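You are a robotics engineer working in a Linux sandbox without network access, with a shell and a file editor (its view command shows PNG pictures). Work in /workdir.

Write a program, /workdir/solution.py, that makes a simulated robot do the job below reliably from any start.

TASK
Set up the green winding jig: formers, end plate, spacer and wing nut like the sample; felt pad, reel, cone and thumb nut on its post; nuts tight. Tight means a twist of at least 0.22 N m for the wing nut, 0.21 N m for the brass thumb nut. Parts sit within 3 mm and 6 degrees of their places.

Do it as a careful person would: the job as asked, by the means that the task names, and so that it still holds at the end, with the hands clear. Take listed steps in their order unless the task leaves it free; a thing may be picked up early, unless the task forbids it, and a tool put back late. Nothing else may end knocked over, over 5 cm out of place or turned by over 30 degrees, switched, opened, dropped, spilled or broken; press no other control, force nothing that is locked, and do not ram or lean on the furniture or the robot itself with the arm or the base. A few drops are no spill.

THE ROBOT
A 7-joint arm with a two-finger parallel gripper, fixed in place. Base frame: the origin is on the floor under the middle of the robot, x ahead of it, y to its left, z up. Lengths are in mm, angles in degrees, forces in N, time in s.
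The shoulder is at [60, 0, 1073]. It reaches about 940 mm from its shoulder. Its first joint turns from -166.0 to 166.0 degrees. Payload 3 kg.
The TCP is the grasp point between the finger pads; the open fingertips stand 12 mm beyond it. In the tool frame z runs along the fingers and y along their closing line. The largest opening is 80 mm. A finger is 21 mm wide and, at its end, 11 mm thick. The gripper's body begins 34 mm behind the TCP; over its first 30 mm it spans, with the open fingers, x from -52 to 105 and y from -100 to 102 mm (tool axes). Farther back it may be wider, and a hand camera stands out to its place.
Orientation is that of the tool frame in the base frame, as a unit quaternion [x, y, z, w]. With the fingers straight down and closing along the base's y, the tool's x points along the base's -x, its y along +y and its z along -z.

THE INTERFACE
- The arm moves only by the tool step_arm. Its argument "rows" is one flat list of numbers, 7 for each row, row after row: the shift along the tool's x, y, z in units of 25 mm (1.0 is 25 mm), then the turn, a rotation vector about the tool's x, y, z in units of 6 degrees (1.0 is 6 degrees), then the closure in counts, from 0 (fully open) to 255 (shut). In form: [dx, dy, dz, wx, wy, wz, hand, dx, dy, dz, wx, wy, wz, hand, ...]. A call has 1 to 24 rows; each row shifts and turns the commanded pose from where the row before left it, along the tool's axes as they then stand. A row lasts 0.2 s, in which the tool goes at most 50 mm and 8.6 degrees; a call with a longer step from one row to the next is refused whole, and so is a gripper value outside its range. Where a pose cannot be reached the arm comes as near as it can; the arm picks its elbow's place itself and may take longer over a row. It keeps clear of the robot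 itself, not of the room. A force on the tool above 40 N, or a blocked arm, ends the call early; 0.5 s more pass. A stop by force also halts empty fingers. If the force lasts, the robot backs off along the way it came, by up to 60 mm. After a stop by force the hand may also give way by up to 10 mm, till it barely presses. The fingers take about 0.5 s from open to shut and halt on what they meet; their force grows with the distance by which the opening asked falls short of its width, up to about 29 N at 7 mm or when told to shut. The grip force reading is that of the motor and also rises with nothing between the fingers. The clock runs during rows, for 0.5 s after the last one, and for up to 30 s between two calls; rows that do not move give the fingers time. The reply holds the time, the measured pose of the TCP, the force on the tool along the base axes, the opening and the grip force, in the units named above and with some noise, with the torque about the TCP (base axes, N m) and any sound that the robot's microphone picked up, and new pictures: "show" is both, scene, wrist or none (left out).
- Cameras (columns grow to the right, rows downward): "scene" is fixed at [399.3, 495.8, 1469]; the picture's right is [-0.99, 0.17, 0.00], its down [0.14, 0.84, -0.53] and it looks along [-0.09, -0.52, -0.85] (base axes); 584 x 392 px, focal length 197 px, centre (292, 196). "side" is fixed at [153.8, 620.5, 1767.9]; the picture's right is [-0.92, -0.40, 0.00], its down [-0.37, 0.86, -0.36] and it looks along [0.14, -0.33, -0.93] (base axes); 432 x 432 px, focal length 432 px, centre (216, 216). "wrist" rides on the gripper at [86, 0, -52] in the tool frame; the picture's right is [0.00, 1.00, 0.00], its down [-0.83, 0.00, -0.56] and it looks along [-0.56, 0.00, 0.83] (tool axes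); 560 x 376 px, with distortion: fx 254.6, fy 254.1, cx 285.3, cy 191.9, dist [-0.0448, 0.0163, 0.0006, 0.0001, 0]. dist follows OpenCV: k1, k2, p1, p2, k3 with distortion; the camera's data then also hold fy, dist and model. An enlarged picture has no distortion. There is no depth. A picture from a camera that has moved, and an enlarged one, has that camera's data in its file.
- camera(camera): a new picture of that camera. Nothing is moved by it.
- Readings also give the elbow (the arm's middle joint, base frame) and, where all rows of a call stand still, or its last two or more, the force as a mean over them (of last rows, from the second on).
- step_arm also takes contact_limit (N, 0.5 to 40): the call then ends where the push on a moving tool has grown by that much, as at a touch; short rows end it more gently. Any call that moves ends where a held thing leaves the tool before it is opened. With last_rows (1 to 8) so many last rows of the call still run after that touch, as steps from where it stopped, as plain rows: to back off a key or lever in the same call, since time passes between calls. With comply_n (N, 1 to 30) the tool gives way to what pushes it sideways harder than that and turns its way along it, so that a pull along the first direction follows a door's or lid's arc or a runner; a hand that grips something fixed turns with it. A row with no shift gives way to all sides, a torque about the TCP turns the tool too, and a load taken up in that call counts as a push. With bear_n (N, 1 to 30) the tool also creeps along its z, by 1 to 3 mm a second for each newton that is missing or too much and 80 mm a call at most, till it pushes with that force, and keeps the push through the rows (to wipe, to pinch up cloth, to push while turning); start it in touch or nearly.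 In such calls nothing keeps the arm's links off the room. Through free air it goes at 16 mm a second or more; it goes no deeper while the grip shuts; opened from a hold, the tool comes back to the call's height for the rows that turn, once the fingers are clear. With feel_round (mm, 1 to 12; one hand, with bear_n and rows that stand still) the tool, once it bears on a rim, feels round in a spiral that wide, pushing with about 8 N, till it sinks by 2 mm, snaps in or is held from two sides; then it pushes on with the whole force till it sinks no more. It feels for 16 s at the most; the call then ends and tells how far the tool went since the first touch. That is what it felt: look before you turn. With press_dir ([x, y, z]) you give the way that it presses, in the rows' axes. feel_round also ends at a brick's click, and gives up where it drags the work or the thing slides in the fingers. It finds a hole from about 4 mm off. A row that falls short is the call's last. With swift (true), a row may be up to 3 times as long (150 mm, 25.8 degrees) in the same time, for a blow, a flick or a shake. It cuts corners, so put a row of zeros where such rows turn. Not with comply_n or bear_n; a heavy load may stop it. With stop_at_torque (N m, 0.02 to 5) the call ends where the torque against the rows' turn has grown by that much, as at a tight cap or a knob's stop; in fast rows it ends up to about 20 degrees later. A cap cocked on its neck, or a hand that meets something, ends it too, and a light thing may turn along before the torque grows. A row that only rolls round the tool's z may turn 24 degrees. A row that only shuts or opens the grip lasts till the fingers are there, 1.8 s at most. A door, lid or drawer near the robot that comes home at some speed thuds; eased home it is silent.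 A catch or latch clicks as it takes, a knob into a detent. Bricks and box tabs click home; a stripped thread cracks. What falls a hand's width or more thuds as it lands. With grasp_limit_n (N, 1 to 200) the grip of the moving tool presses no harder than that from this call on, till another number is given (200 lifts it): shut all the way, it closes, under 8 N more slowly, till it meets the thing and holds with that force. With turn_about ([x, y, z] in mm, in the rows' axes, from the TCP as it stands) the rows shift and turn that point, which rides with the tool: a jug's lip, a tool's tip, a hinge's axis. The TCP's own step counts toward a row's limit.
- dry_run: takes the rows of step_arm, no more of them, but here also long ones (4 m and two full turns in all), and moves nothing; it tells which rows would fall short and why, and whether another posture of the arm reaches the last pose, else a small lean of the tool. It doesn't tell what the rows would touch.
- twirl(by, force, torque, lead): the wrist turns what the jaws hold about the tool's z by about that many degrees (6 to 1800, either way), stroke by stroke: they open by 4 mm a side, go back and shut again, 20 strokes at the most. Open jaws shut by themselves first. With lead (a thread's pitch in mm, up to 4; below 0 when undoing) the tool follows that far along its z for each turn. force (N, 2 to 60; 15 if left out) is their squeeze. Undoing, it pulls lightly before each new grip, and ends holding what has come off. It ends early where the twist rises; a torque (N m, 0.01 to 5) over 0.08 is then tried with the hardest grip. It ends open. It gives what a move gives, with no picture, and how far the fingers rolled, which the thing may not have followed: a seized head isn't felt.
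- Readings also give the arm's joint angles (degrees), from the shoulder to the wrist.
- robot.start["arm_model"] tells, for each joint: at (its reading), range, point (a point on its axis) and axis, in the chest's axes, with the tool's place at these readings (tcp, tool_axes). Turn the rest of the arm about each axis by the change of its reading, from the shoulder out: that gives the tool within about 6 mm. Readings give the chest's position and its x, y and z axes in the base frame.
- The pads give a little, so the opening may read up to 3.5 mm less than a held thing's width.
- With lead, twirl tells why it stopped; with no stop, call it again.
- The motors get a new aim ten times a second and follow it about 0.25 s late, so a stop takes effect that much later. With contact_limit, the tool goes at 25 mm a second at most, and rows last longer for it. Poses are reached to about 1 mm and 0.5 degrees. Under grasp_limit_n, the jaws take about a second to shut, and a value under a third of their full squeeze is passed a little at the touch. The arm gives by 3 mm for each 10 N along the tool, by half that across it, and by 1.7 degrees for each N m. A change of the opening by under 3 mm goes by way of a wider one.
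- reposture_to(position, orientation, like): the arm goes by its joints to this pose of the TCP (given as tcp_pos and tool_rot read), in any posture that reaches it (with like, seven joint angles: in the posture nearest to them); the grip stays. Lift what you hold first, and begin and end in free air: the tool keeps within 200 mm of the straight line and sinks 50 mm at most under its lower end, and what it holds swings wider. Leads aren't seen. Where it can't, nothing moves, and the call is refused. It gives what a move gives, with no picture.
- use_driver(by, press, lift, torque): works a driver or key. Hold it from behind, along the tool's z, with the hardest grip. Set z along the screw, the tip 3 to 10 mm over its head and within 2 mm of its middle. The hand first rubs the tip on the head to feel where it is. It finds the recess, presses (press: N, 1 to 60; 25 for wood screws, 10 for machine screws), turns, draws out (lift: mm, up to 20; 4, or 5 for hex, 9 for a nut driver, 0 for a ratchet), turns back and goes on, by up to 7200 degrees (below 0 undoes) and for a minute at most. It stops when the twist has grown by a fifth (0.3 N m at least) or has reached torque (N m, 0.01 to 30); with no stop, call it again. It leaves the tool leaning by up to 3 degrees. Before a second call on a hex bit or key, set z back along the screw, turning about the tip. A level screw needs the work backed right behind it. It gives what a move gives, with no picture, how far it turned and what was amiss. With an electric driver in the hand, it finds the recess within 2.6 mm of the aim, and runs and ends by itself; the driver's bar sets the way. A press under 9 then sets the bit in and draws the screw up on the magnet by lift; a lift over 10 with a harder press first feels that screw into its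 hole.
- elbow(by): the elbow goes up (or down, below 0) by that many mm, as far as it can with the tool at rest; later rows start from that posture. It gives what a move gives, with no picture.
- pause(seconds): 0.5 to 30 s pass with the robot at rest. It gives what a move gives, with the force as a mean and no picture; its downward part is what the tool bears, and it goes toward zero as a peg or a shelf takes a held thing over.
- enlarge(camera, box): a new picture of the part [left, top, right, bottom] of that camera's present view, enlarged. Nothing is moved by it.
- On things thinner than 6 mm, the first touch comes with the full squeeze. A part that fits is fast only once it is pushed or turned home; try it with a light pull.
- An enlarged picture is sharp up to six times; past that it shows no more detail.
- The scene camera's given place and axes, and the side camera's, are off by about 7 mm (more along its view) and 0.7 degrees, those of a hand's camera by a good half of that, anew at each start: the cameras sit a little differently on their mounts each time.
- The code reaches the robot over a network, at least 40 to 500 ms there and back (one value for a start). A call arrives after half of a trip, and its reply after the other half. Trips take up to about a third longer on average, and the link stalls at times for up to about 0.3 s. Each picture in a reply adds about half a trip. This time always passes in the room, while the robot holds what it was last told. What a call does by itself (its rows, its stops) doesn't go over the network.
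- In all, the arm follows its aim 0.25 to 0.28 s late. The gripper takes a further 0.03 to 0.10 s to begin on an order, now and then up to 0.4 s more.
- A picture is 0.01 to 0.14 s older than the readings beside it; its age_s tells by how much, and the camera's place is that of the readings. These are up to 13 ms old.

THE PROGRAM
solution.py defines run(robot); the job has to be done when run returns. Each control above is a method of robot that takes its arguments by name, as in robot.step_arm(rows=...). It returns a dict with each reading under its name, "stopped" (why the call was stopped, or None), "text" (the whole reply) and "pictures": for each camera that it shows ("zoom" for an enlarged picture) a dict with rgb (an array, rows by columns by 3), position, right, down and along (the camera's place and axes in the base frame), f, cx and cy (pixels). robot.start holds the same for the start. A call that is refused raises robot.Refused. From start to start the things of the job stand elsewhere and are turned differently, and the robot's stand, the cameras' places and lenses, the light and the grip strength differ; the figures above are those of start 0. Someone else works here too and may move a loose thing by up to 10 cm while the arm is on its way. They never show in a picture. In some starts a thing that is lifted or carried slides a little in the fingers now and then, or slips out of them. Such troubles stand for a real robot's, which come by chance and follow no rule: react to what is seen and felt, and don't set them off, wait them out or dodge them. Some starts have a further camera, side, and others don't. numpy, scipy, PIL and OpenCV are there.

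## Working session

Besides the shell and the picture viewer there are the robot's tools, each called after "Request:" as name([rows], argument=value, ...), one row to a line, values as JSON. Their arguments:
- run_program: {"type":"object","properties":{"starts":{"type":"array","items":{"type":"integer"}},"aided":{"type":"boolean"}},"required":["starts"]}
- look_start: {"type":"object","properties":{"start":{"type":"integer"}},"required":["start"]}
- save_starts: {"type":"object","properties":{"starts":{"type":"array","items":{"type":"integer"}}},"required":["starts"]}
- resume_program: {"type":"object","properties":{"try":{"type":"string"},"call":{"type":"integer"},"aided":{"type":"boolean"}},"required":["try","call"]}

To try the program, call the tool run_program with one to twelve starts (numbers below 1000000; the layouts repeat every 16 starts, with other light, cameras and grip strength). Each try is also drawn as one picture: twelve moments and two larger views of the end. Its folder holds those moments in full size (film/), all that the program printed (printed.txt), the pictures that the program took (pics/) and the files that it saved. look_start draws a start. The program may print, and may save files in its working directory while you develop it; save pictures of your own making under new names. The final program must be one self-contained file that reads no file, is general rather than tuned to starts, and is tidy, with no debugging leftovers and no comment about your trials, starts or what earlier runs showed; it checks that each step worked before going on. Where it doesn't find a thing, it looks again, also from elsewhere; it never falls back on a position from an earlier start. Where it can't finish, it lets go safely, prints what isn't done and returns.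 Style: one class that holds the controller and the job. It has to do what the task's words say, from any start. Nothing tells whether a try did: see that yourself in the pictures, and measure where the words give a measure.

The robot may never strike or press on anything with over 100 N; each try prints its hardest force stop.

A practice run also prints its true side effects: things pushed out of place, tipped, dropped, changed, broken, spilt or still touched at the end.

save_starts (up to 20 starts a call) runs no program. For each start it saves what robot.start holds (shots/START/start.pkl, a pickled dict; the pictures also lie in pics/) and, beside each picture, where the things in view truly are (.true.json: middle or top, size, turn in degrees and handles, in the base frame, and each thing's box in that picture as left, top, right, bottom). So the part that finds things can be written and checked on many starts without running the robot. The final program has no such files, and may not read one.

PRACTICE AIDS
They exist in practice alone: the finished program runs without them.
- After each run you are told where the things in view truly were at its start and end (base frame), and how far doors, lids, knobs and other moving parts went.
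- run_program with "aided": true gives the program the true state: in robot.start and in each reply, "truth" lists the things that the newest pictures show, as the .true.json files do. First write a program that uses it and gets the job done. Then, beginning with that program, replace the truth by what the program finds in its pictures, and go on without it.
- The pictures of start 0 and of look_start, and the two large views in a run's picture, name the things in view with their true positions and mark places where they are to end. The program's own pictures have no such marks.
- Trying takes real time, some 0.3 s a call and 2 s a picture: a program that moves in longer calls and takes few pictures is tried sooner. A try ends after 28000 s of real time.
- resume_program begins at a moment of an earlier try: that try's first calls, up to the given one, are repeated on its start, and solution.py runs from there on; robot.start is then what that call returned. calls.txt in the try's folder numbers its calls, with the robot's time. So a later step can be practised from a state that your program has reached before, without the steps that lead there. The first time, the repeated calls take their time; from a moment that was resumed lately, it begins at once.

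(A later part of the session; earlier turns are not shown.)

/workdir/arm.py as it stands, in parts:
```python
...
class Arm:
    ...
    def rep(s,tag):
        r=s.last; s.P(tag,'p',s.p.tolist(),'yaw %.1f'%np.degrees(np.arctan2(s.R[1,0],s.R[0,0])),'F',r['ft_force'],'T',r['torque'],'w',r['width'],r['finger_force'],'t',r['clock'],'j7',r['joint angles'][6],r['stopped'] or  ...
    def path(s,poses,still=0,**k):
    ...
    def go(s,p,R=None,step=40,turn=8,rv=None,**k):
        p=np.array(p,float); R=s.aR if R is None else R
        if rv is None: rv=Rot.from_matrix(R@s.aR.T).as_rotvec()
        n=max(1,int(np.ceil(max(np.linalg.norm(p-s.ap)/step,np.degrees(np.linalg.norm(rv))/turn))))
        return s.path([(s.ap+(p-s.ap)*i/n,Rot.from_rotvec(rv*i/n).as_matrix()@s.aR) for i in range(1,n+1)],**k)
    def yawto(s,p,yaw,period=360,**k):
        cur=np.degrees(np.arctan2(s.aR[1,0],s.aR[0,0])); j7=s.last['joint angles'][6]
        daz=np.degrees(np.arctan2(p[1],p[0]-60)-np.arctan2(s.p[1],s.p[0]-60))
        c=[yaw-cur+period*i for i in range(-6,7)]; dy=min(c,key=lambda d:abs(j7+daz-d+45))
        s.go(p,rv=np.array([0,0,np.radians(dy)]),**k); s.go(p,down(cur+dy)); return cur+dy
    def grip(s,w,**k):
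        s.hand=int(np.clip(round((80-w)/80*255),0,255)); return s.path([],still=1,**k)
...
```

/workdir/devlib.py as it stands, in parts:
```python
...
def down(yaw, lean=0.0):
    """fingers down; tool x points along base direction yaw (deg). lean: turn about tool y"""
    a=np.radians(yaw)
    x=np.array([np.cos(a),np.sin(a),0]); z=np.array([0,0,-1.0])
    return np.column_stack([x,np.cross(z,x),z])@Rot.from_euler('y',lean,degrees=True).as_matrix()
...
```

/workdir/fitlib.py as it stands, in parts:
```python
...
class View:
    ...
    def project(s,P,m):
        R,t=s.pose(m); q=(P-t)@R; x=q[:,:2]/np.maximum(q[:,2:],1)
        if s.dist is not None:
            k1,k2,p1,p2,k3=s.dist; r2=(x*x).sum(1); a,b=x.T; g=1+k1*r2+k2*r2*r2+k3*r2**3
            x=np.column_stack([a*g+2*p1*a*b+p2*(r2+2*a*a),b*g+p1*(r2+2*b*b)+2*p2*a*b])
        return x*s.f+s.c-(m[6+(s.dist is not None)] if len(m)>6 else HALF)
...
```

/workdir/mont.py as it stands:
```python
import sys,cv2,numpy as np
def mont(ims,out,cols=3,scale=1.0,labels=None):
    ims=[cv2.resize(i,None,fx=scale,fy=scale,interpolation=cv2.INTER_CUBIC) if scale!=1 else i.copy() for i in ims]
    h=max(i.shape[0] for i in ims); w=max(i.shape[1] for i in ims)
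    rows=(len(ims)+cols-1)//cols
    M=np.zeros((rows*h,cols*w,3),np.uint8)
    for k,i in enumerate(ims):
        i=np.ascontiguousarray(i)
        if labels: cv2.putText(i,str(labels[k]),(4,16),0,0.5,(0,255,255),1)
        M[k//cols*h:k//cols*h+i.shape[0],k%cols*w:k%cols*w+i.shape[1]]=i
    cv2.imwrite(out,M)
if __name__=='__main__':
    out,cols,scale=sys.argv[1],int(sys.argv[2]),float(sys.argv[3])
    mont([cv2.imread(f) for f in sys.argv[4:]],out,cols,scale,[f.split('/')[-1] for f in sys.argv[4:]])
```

Request:
run_program(starts=[13])

```text
start 13: the program ran to its end; ended at 284 s after 185 calls; force stops 6, the hardest at 40 N; side effects: none; picture: runs/009_start13/film.png
truly, at the start (base frame, mm): largest former middle [599.0, 107.0, 767.0], turned -51.0 degrees; large former middle [429.0, 237.0, 767.0], turned 104.0 degrees; small former middle [665.0, 29.0, 767.0], turned -58.0 degrees; smallest former middle [566.0, 217.0, 767.0], turned -50.0 degrees; end plate middle [448.0, 420.0, 765.0], turned 9.0 degrees; aluminium spacer middle [315.0, 256.0, 768.0], turned 38.0 degrees; red felt pad middle [652.0, 199.0, 764.0], turned -45.0 degrees; copper reel middle [556.0, 334.0, 782.0], turned -138.0 degrees; black cone middle [350.0, 527.0, 768.0], turned 57.0 degrees; wing nut middle [522.0, 148.0, 768.0], turned 157.0 degrees; brass thumb nut middle [91.0, 525.0, 767.0], turned 105.0 degrees; cone holder middle [191.0, 502.0, 768.0], turned 45.0 degrees; sample former set middle [159.0, 605.0, 823.0], turned -45.0 degrees
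truly, at the end (base frame, mm): largest former middle [267.0, 426.0, 820.0], turned -45.0 degrees; large former middle [267.0, 426.0, 834.0], turned 135.0 degrees; small former middle [267.0, 426.0, 849.0], turned -45.0 degrees; smallest former middle [558.0, 223.0, 767.0], turned -60.0 degrees; end plate middle [447.0, 419.0, 765.0], turned 10.0 degrees; aluminium spacer middle [268.0, 425.0, 888.0], turned 35.0 degrees; red felt pad middle [652.0, 199.0, 764.0], turned -45.0 degrees; copper reel middle [556.0, 334.0, 782.0], turned -138.0 degrees; black cone middle [350.0, 527.0, 768.0], turned 57.0 degrees; wing nut middle [522.0, 148.0, 768.0], turned 157.0 degrees; brass thumb nut middle [91.0, 525.0, 767.0], turned 105.0 degrees; cone holder middle [191.0, 502.0, 768.0], turned 45.0 degrees; sample former set middle [159.0, 605.0, 823.0], turned -45.0 degrees; parts tray middle [424.0, 636.0, 772.0], turned 135.0 degrees; plastic tub middle [608.0, 523.0, 803.0], turned 135.0 degrees
```

```bash
cd /workdir; R=$(ls -d runs/*_start13 | tail -1); echo $R; cut -c1-215 $R/log.txt | sed 's/the force on the tool changed by as much as was asked.*/TOUCH/' | awk '!/^   d/ || /stopped/ || NR%4==0' | head -90;  python3 mont.py tmp/m.png 3 0.7 $R/pics/*zoom*.png
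```

```text
runs/009_start13
grip largest former p [598.4, 107.7, 774.6] yaw -141.1 F [1.2, 0.3, 0.6] T [0.02, 0.07, 0.01] w 55.4 23.1 t 17.1 j7 -39.9  
lift p [598.4, 108.4, 959.9] yaw -141.1 F [0.1, -0.1, -1.5] T [0.0, 0.05, -0.02] w 55.4 23.0 t 20.0 j7 -30.5  
   d [0.25 0.39] p [267.0, 426.6, 928.4] yaw -135.1 F [0.7, 0.5, -0.3] T [-0.07, 0.01, 0.02] w 55.4 23.1 t 29.4 j7 19.4  
   d [ 0.35 -0.11] p [267.1, 426.1, 918.0] yaw -135.2 F [3.4, -1.1, -0.6] T [0.03, -0.03, 0.02] w 55.4 22.8 t 35.1 j7 19.9  
   d [ 0.05 -0.31] p [266.8, 425.9, 906.6] yaw -135.2 F [2.0, -2.6, 0.3] T [0.0, 0.04, 0.05] w 55.4 22.3 t 40.7 j7 20.2  
   d [ 0.45 -0.11] p [267.2, 426.1, 902.4] yaw -135.2 F [2.2, -1.7, 0.2] T [0.0, 0.01, 0.0] w 55.4 22.8 t 43.7 j7 20.3 stopped in row 4: TOUCH
feel p [267.1, 425.9, 875.4] yaw -134.6 F [0.5, 0.3, -0.2] T [-0.04, 0.02, -0.02] w 55.4 22.4 t 48.2 j7 21.0 stopped in row 4: it sank and bears again, or is held from two sides; the commanded pose is now the measur
stopped in row 4: it sank and bears again, or is held from two sides; the commanded pose is now the measured one
release p [267.1, 425.9, 875.4] yaw -134.6 F [0.6, -0.7, -0.1] T [-0.05, 0.01, 0.01] w 68.3 0.2 t 49.2 j7 21.0  
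['chest position: [-0.0, -0.1, 1073.2]', 'chest axes: [[1.0, 0.0, 0.0], [0.0, 1.0, 0.0], [0.0, 0.0, 1.0]]']
   d [0.11 0.4 ] p [428.8, 237.8, 774.8] yaw -166.2 F [-0.6, -0.6, 0.3] T [0.09, 0.01, 0.02] w 62.2 0.0 t 63.9 j7 16.3 stopped in row 13: TOUCH
grip large former p [428.8, 237.8, 774.9] yaw -166.2 F [-0.6, -0.8, 0.3] T [0.02, -0.04, 0.03] w 47.1 23.1 t 65.4 j7 16.2  
lift p [427.5, 237.5, 958.8] yaw -166.2 F [-0.5, -0.1, 0.0] T [0.06, -0.01, 0.01] w 47.1 23.5 t 68.3 j7 19.8  
   d [-0.65  0.09] p [266.1, 426.3, 930.5] yaw -135.0 F [-0.2, -0.9, 0.3] T [0.02, 0.0, -0.02] w 47.1 22.5 t 75.2 j7 19.2  
   d [ 0.05 -0.31] p [266.8, 425.9, 928.7] yaw -135.0 F [0.3, -0.8, -0.7] T [-0.01, 0.0, 0.02] w 47.1 22.6 t 76.9 j7 19.2 stopped in row 4: TOUCH
feel p [267.1, 425.1, 875.4] yaw -134.4 F [-1.0, 0.9, -0.1] T [-0.01, 0.01, -0.01] w 47.1 22.5 t 85.7 j7 21.1 stopped in row 4: it sank and bears again, or is held from two sides; the commanded pose is now the measu
stopped in row 4: it sank and bears again, or is held from two sides; the commanded pose is now the measured one
release p [267.1, 425.1, 875.4] yaw -134.4 F [0.3, -0.1, 0.2] T [-0.03, -0.01, -0.03] w 60.2 0.1 t 86.7 j7 21.1  
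['chest position: [-0.0, -0.1, 1073.2]', 'chest axes: [[1.0, 0.0, 0.0], [0.0, 1.0, 0.0], [0.0, 0.0, 1.0]]']
grip small former p [664.4, 28.5, 775.2] yaw -147.4 F [0.6, -0.7, -0.3] T [0.02, 0.04, -0.01] w 39.2 23.1 t 104.5 j7 -38.9  
lift p [663.5, 26.7, 961.4] yaw -147.5 F [-0.9, -0.4, -0.9] T [-0.01, -0.02, -0.05] w 39.2 23.0 t 107.4 j7 -33.8  
   d [ 0.55 -0.01] p [267.3, 426.2, 927.7] yaw -135.3 F [-0.4, 0.3, 0.0] T [-0.01, 0.04, 0.0] w 39.2 22.6 t 117.3 j7 19.9  
   d [0.25 0.19] p [267.0, 426.4, 913.9] yaw -135.3 F [0.1, 0.4, -0.7] T [-0.01, -0.01, -0.02] w 39.2 22.7 t 123.0 j7 20.7  
   d [-0.15 -0.31] p [266.6, 425.9, 909.6] yaw -135.3 F [-0.1, -0.8, 0.4] T [0.01, 0.0, -0.01] w 39.2 22.8 t 125.8 j7 20.9 stopped in row 4: TOUCH
feel p [266.3, 424.5, 875.6] yaw -135.2 F [0.4, 0.3, -0.9] T [-0.03, 0.0, -0.03] w 39.2 22.4 t 131.9 j7 23.1 stopped in row 4: it sank and bears again, or is held from two sides; the commanded pose is now the measur
stopped in row 4: it sank and bears again, or is held from two sides; the commanded pose is now the measured one
release p [266.3, 424.5, 875.6] yaw -135.2 F [-0.2, 0.2, -0.8] T [0.01, 0.01, 0.0] w 51.8 0.0 t 133.2 j7 23.1  
['chest position: [-0.0, -0.1, 1073.2]', 'chest axes: [[1.0, 0.0, 0.0], [0.0, 1.0, 0.0], [0.0, 0.0, 1.0]]']
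   d [-1.4   0.74] p [564.2, 217.9, 775.4] yaw -139.9 F [-0.8, -0.4, 0.8] T [0.01, -0.04, 0.0] w 45.7 0.2 t 148.1 j7 -18.4  
grip smallest former p [564.2, 217.9, 775.4] yaw -139.9 F [0.8, -0.8, 0.9] T [0.01, 0.01, 0.02] w 30.8 23.3 t 149.6 j7 -18.4  
lift p [563.7, 216.9, 959.9] yaw -139.9 F [0.5, -0.2, 0.5] T [0.01, 0.01, -0.01] w 0.0 18.3 t 153.1 j7 -16.8 stopped in row 5: the held thing left the tool; the commanded pose is now the measured one 
   d [ 0.25 -0.21] p [267.0, 426.0, 931.4] yaw -135.0 F [0.2, -0.6, -0.1] T [0.0, 0.01, -0.01] w 0.0 17.9 t 160.4 j7 19.3  
   d [0.25 0.09] p [267.0, 426.3, 921.6] yaw -135.0 F [0.5, 0.0, 2.3] T [-0.02, -0.02, 0.0] w 0.0 17.8 t 166.1 j7 19.9  
   d [0.25 0.09] p [267.0, 426.3, 921.6] yaw -135.0 F [0.1, -0.1, 1.4] T [0.0, 0.0, 0.05] w 0.0 17.7 t 167.3 j7 19.9 stopped in row 3: TOUCH
feel p [266.1, 427.7, 921.6] yaw -135.1 F [-0.2, -1.0, 0.6] T [-0.01, -0.02, 0.0] w 0.0 0.1 t 171.3 j7 20.4 stopped in row 4: the force on the tool passed its limit at 40 N (the readings are from after the stop); th
stopped in row 4: the force on the tool passed its limit at 40 N (the readings are from after the stop); the commanded pose is now the measured one
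   d [ 0.1 -0.1] p [266.2, 427.6, 921.6] yaw -135.1 F [0.1, -0.5, 1.2] T [-0.02, 0.01, 0.0] w 0.0 0.1 t 172.6 j7 20.4 stopped in row 3: TOUCH
feel p [267.6, 426.9, 921.9] yaw -135.1 F [-0.4, 0.3, 0.7] T [0.0, 0.02, -0.03] w 0.0 0.0 t 178.2 j7 20.2 stopped in row 4: the force on the tool passed its limit at 40 N (the readings are from after the stop); the 
stopped in row 4: the force on the tool passed its limit at 40 N (the readings are from after the stop); the commanded pose is now the measured one
   d [-0.1  0.2] p [267.5, 427.1, 921.4] yaw -135.1 F [-0.5, -0.3, 0.5] T [0.0, 0.01, 0.01] w 0.0 0.2 t 179.5 j7 20.2 stopped in row 3: TOUCH
feel p [268.0, 428.0, 921.6] yaw -135.1 F [-0.4, -0.2, 0.8] T [0.02, 0.01, -0.02] w 0.0 0.0 t 184.7 j7 20.2 stopped in row 4: the force on the tool passed its limit at 40 N (the readings are from after the stop); th
stopped in row 4: the force on the tool passed its limit at 40 N (the readings are from after the stop); the commanded pose is now the measured one
   d [-0.6 -0.5] p [267.4, 427.5, 921.4] yaw -135.1 F [0.0, -0.7, -0.3] T [0.02, -0.02, -0.03] w 0.0 0.1 t 185.8 j7 20.3 stopped in row 3: TOUCH
release p [267.8, 428.6, 921.7] yaw -135.1 F [-1.0, -0.5, 0.0] T [0.03, -0.01, -0.01] w 44.2 0.1 t 186.9 j7 20.4  
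['chest axes: [[1.0, 0.0, 0.0], [0.0, 1.0, 0.0], [0.0, 0.0, 1.0]]', 'stops so far: 3, the hardest at 40 N']
grip end plate p [447.3, 420.6, 772.7] yaw -80.5 F [-0.6, -0.6, 1.1] T [0.03, 0.0, 0.0] w 45.1 23.5 t 202.4 j7 -42.4  
lift p [447.8, 421.4, 824.5] yaw -80.5 F [-0.5, -1.4, 5.1] T [0.05, -0.09, -0.03] w 0.0 18.2 t 204.9 j7 -43.5 stopped in row 3: the held thing left the tool; the commanded pose is now the measured one 
   d [-0.25 -0.01] p [266.5, 426.2, 921.4] yaw -135.0 F [-0.1, -0.3, 4.1] T [-0.01, -0.02, -0.01] w 0.0 18.0 t 214.5 j7 19.5  
   d [-0.25 -0.11] p [266.5, 426.1, 921.4] yaw -135.0 F [-0.5, -0.8, 1.2] T [-0.01, -0.01, -0.02] w 0.0 18.5 t 215.6 j7 19.5 stopped in row 3: TOUCH
feel p [264.2, 421.6, 921.6] yaw -135.8 F [-0.2, 0.5, 0.7] T [-0.01, -0.01, 0.02] w 0.0 0.1 t 223.5 j7 20.2 stopped in row 4: the force on the tool passed its limit at 40 N (the readings are from after the stop); th
stopped in row 4: the force on the tool passed its limit at 40 N (the readings are from after the stop); the commanded pose is now the measured one
   d [ 0.  -0.1] p [264.2, 421.5, 921.6] yaw -135.8 F [0.3, -0.2, -0.5] T [-0.02, -0.01, 0.0] w 0.0 0.1 t 224.6 j7 20.2 stopped in row 3: TOUCH
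feel p [261.0, 423.1, 921.6] yaw -136.6 F [0.8, -0.4, -0.6] T [-0.04, -0.01, 0.03] w 0.0 0.1 t 233.5 j7 21.5 stopped in row 4: the force on the tool passed its limit at 40 N (the readings are from after the stop); t
stopped in row 4: the force on the tool passed its limit at 40 N (the readings are from after the stop); the commanded pose is now the measured one
   d [ 0.  -0.1] p [261.0, 423.0, 921.5] yaw -136.6 F [0.3, -0.5, 0.0] T [0.02, -0.02, 0.03] w 0.0 0.2 t 234.8 j7 21.5 stopped in row 3: TOUCH
feel p [259.5, 424.7, 921.7] yaw -138.3 F [0.8, -0.6, -0.8] T [-0.04, -0.02, 0.01] w 0.0 0.1 t 244.6 j7 23.8 stopped in row 4: the force on the tool passed its limit at 40 N (the readings are from after the stop); t
stopped in row 4: the force on the tool passed its limit at 40 N (the readings are from after the stop); the commanded pose is now the measured one
   d [-0.2 -0.1] p [259.3, 424.6, 921.6] yaw -138.2 F [-0.2, -0.2, 1.4] T [0.04, 0.02, -0.03] w 0.0 0.1 t 245.8 j7 23.9 stopped in row 3: TOUCH
release p [259.3, 424.7, 921.6] yaw -138.2 F [-0.1, -0.4, 0.2] T [0.01, 0.0, 0.0] w 58.0 0.0 t 247.1 j7 23.9  
['chest axes: [[1.0, 0.0, 0.0], [0.0, 1.0, 0.0], [0.0, 0.0, 1.0]]', 'stops so far: 6, the hardest at 40 N']
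grip spacer p [315.3, 257.8, 776.3] yaw -134.9 F [0.2, 0.5, 0.4] T [-0.01, 0.01, 0.03] w 20.6 23.1 t 261.5 j7 7.6  
lift p [314.9, 257.0, 959.0] yaw -135.0 F [0.5, -0.4, -0.4] T [0.01, 0.01, 0.03] w 20.6 23.3 t 264.4 j7 -2.7  
   d [ 0.25 -0.01] p [267.0, 426.2, 925.7] yaw -135.0 F [-0.2, -0.4, 0.1] T [0.0, -0.03, 0.02] w 20.6 22.6 t 273.6 j7 19.7  
   d [ 0.65 -0.01] p [267.4, 426.2, 924.1] yaw -135.0 F [0.7, 0.1, -0.5] T [-0.01, 0.0, 0.01] w 20.6 22.7 t 275.1 j7 19.8 stopped in row 4: TOUCH
feel p [268.8, 426.1, 896.7] yaw -134.6 F [0.3, 0.3, 0.8] T [0.0, 0.01, -0.02] w 20.7 23.4 t 282.0 j7 20.8 stopped in row 4: it sank and bears again, or is held from two sides; the commanded pose is now the measured
stopped in row 4: it sank and bears again, or is held from two sides; the commanded pose is now the measured one
release p [268.8, 426.2, 896.6] yaw -134.6 F [0.3, -0.6, 0.8] T [0.01, 0.01, 0.01] w 33.7 0.0 t 283.0 j7 20.8  
['chest axes: [[1.0, 0.0, 0.0], [0.0, 1.0, 0.0], [0.0, 0.0, 1.0]]', 'stops so far: 6, the hardest at 40 N']
```

View /workdir/tmp/m.png

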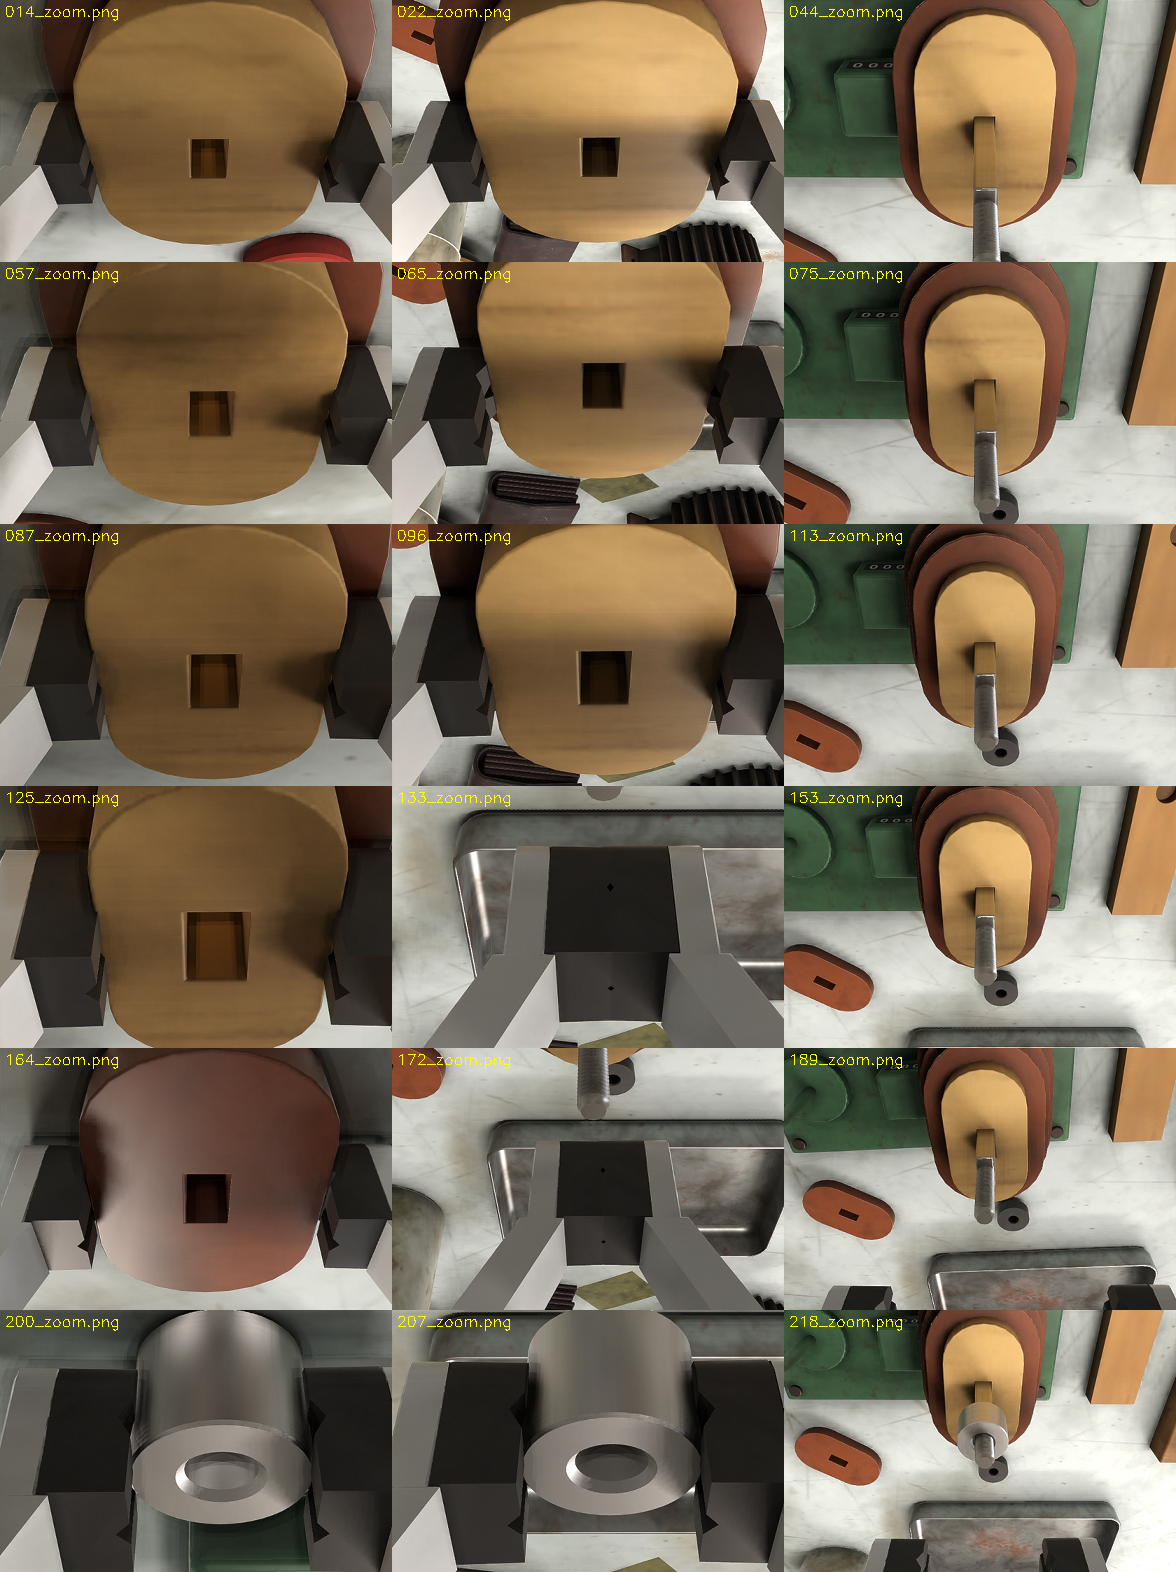

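```bash
cd /workdir; cat > tmp/hand.py <<'EOF'
import sys; sys.path.insert(0,'/workdir')
from fitlib import *
from devlib import down,project
from mont import mont
import json
ims=[]
B=[(-26,26,-102,102,-60,-34),(-32,32,-102,102,-100,-60),(-52,-34,-17,17,-84,-44),(67,105,-17,17,-72,-34),(-10.5,10.5,40,51,-10,12),(-10.5,10.5,-51,-40,-10,12),(-45,45,-45,45,-210,-104)]
for n,yaw in (('071',315),('075',225)):
    c=json.load(open(f'runs/006_start13/pics/{n}_zoom.json')); im=cv2.resize(cv2.imread(f'runs/006_start13/pics/{n}_zoom.png'),None,fx=1.6,fy=1.6,interpolation=cv2.INTER_CUBIC)
    R=down(yaw); p=np.array([243.3,322.2,1099.6])+[float(a) for a in sys.argv[1:4]]
    for b in B:
        P=np.array([[b[i],b[2+j],b[4+k]] for i in(0,1) for j in(0,1) for k in(0,1)]); uv=(project(c,P@R.T+p)*1.6).astype(int)
        for i in range(8):
            for j in range(i):
                if bin(i^j).count('1')==1: cv2.line(im,tuple(uv[i]),tuple(uv[j]),(255,0,255),1)
    ims.append(im)
mont(ims,'tmp/m.png',2)
EOF
python3 tmp/hand.py 0 0 0
cat > solution.py <<'EOF'
import sys; sys.path.insert(0,'/workdir')
from arm import *
def run(robot):
    a=Arm(robot); a.grip(0)
    xy=[600,440]
    a.go([*a.p[:2],1000]); 
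    for yaw,leans in ((135,(25,40,50,60,70)),(315,(-15,-25,-35))):
      a.go([*xy,950],down(np.degrees(np.arctan2(a.aR[1,0],a.aR[0,0]))))
      a.yawto([*xy,950],yaw)
      for lean in leans:
        a.go([*xy,850],down(yaw,lean)); a.go([*xy,760+(45 if lean>0 else 55)])
        a.go([*xy,765],step=1,contact_limit=3); a.rep('lean %d z %.1f'%(lean,a.p[2]-760))
        a.go(a.ap+[0,0,50])
      a.go([*xy,950])
EOF
```

```text
(no output)
```

View /workdir/tmp/m.png

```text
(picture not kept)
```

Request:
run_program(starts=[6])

```text
start 6: the program ran to its end; ended at 103 s after 47 calls; force stops 0; side effects: none; picture: runs/010_start6/film.png
truly, at the start (base frame, mm): largest former middle [586.0, 184.0, 767.0], turned -48.0 degrees; large former middle [408.0, 293.0, 767.0], turned -41.0 degrees; small former middle [660.0, 94.0, 767.0], turned 170.0 degrees; smallest former middle [553.0, 299.0, 767.0], turned -34.0 degrees; end plate middle [507.0, 374.0, 765.0], turned 116.0 degrees; aluminium spacer middle [493.0, 214.0, 768.0], turned 109.0 degrees; red felt pad middle [659.0, 256.0, 764.0], turned -46.0 degrees; copper reel middle [709.0, 214.0, 782.0], turned -45.0 degrees; black cone middle [396.0, 520.0, 768.0], turned -62.0 degrees; wing nut middle [454.0, 477.0, 768.0], turned -158.0 degrees; brass thumb nut middle [330.0, 533.0, 767.0], turned 27.0 degrees
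truly, at the end (base frame, mm): largest former middle [586.0, 184.0, 767.0], turned -48.0 degrees; large former middle [408.0, 293.0, 767.0], turned -41.0 degrees; small former middle [660.0, 94.0, 767.0], turned 170.0 degrees; smallest former middle [553.0, 299.0, 767.0], turned -34.0 degrees; end plate middle [507.0, 374.0, 765.0], turned 116.0 degrees; aluminium spacer middle [493.0, 214.0, 768.0], turned 109.0 degrees; red felt pad middle [659.0, 256.0, 764.0], turned -46.0 degrees; copper reel middle [709.0, 214.0, 782.0], turned -45.0 degrees; black cone middle [396.0, 520.0, 768.0], turned -62.0 degrees; wing nut middle [454.0, 477.0, 768.0], turned -158.0 degrees; brass thumb nut middle [330.0, 533.0, 767.0], turned 27.0 degrees; plastic tub middle [608.0, 594.0, 803.0], turned 135.0 degrees; rewound fan stator middle [813.0, 460.0, 837.0], turned -155.0 degrees; rewound fan bottom cover middle [813.0, 460.0, 778.0], turned -155.0 degrees; oil can middle [821.0, 256.0, 853.0], turned 153.0 degrees; parts tray middle [424.0, 707.0, 772.0], turned 135.0 degrees
```

```bash
cd /workdir; R=$(ls -d runs/*_start6 | tail -1); cut -c1-150 $R/log.txt
```

```text
lean 25 z 15.2 p [599.9, 440.7, 775.2] yaw 135.2 F [-0.1, -0.1, 0.0] T [-0.02, -0.01, -0.02] w 0.0 20.8 t 18.1 j7 62.1 stopped in row 10: the force on
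lean 40 z 15.6 p [598.0, 442.1, 775.6] yaw 135.1 F [-0.5, 1.0, 0.2] T [0.03, 0.02, 0.02] w 0.0 19.9 t 29.3 j7 55.4 stopped in row 9: the force on the 
lean 50 z 26.0 p [598.6, 441.5, 786.0] yaw 135.3 F [-1.6, -0.2, 0.3] T [-0.02, -0.12, -0.11] w 0.0 20.8 t 37.6 j7 52.5 stopped in row 21: the force on
lean 60 z 59.8 p [605.6, 444.8, 819.8] yaw 137.1 F [-0.1, 0.3, 0.3] T [-0.02, 0.03, 0.03] w 0.0 20.1 t 44.5 j7 52.1 stopped in row 14: the arm was blo
lean 70 z 94.7 p [607.8, 443.1, 854.7] yaw 140.3 F [-0.2, -0.7, 0.4] T [-0.05, -0.07, 0.03] w 0.0 20.6 t 51.4 j7 52.0 stopped in row 15: the arm was b
lean -15 z 13.9 p [599.9, 438.3, 773.9] yaw -45.3 F [-0.9, 0.1, 0.8] T [-0.01, 0.0, -0.03] w 0.0 20.3 t 74.2 j7 -92.5 stopped in row 18: the force on 
lean -25 z 14.9 p [599.3, 438.9, 774.9] yaw -45.0 F [0.3, 0.9, 0.5] T [0.02, 0.0, 0.0] w 0.0 20.3 t 87.3 j7 -99.7 stopped in row 19: the force on the 
lean -35 z 15.8 p [600.7, 437.9, 775.8] yaw -45.1 F [-0.6, 0.0, 0.4] T [-0.02, -0.01, -0.03] w 0.0 20.7 t 100.5 j7 -105.6 stopped in row 18: the force
```

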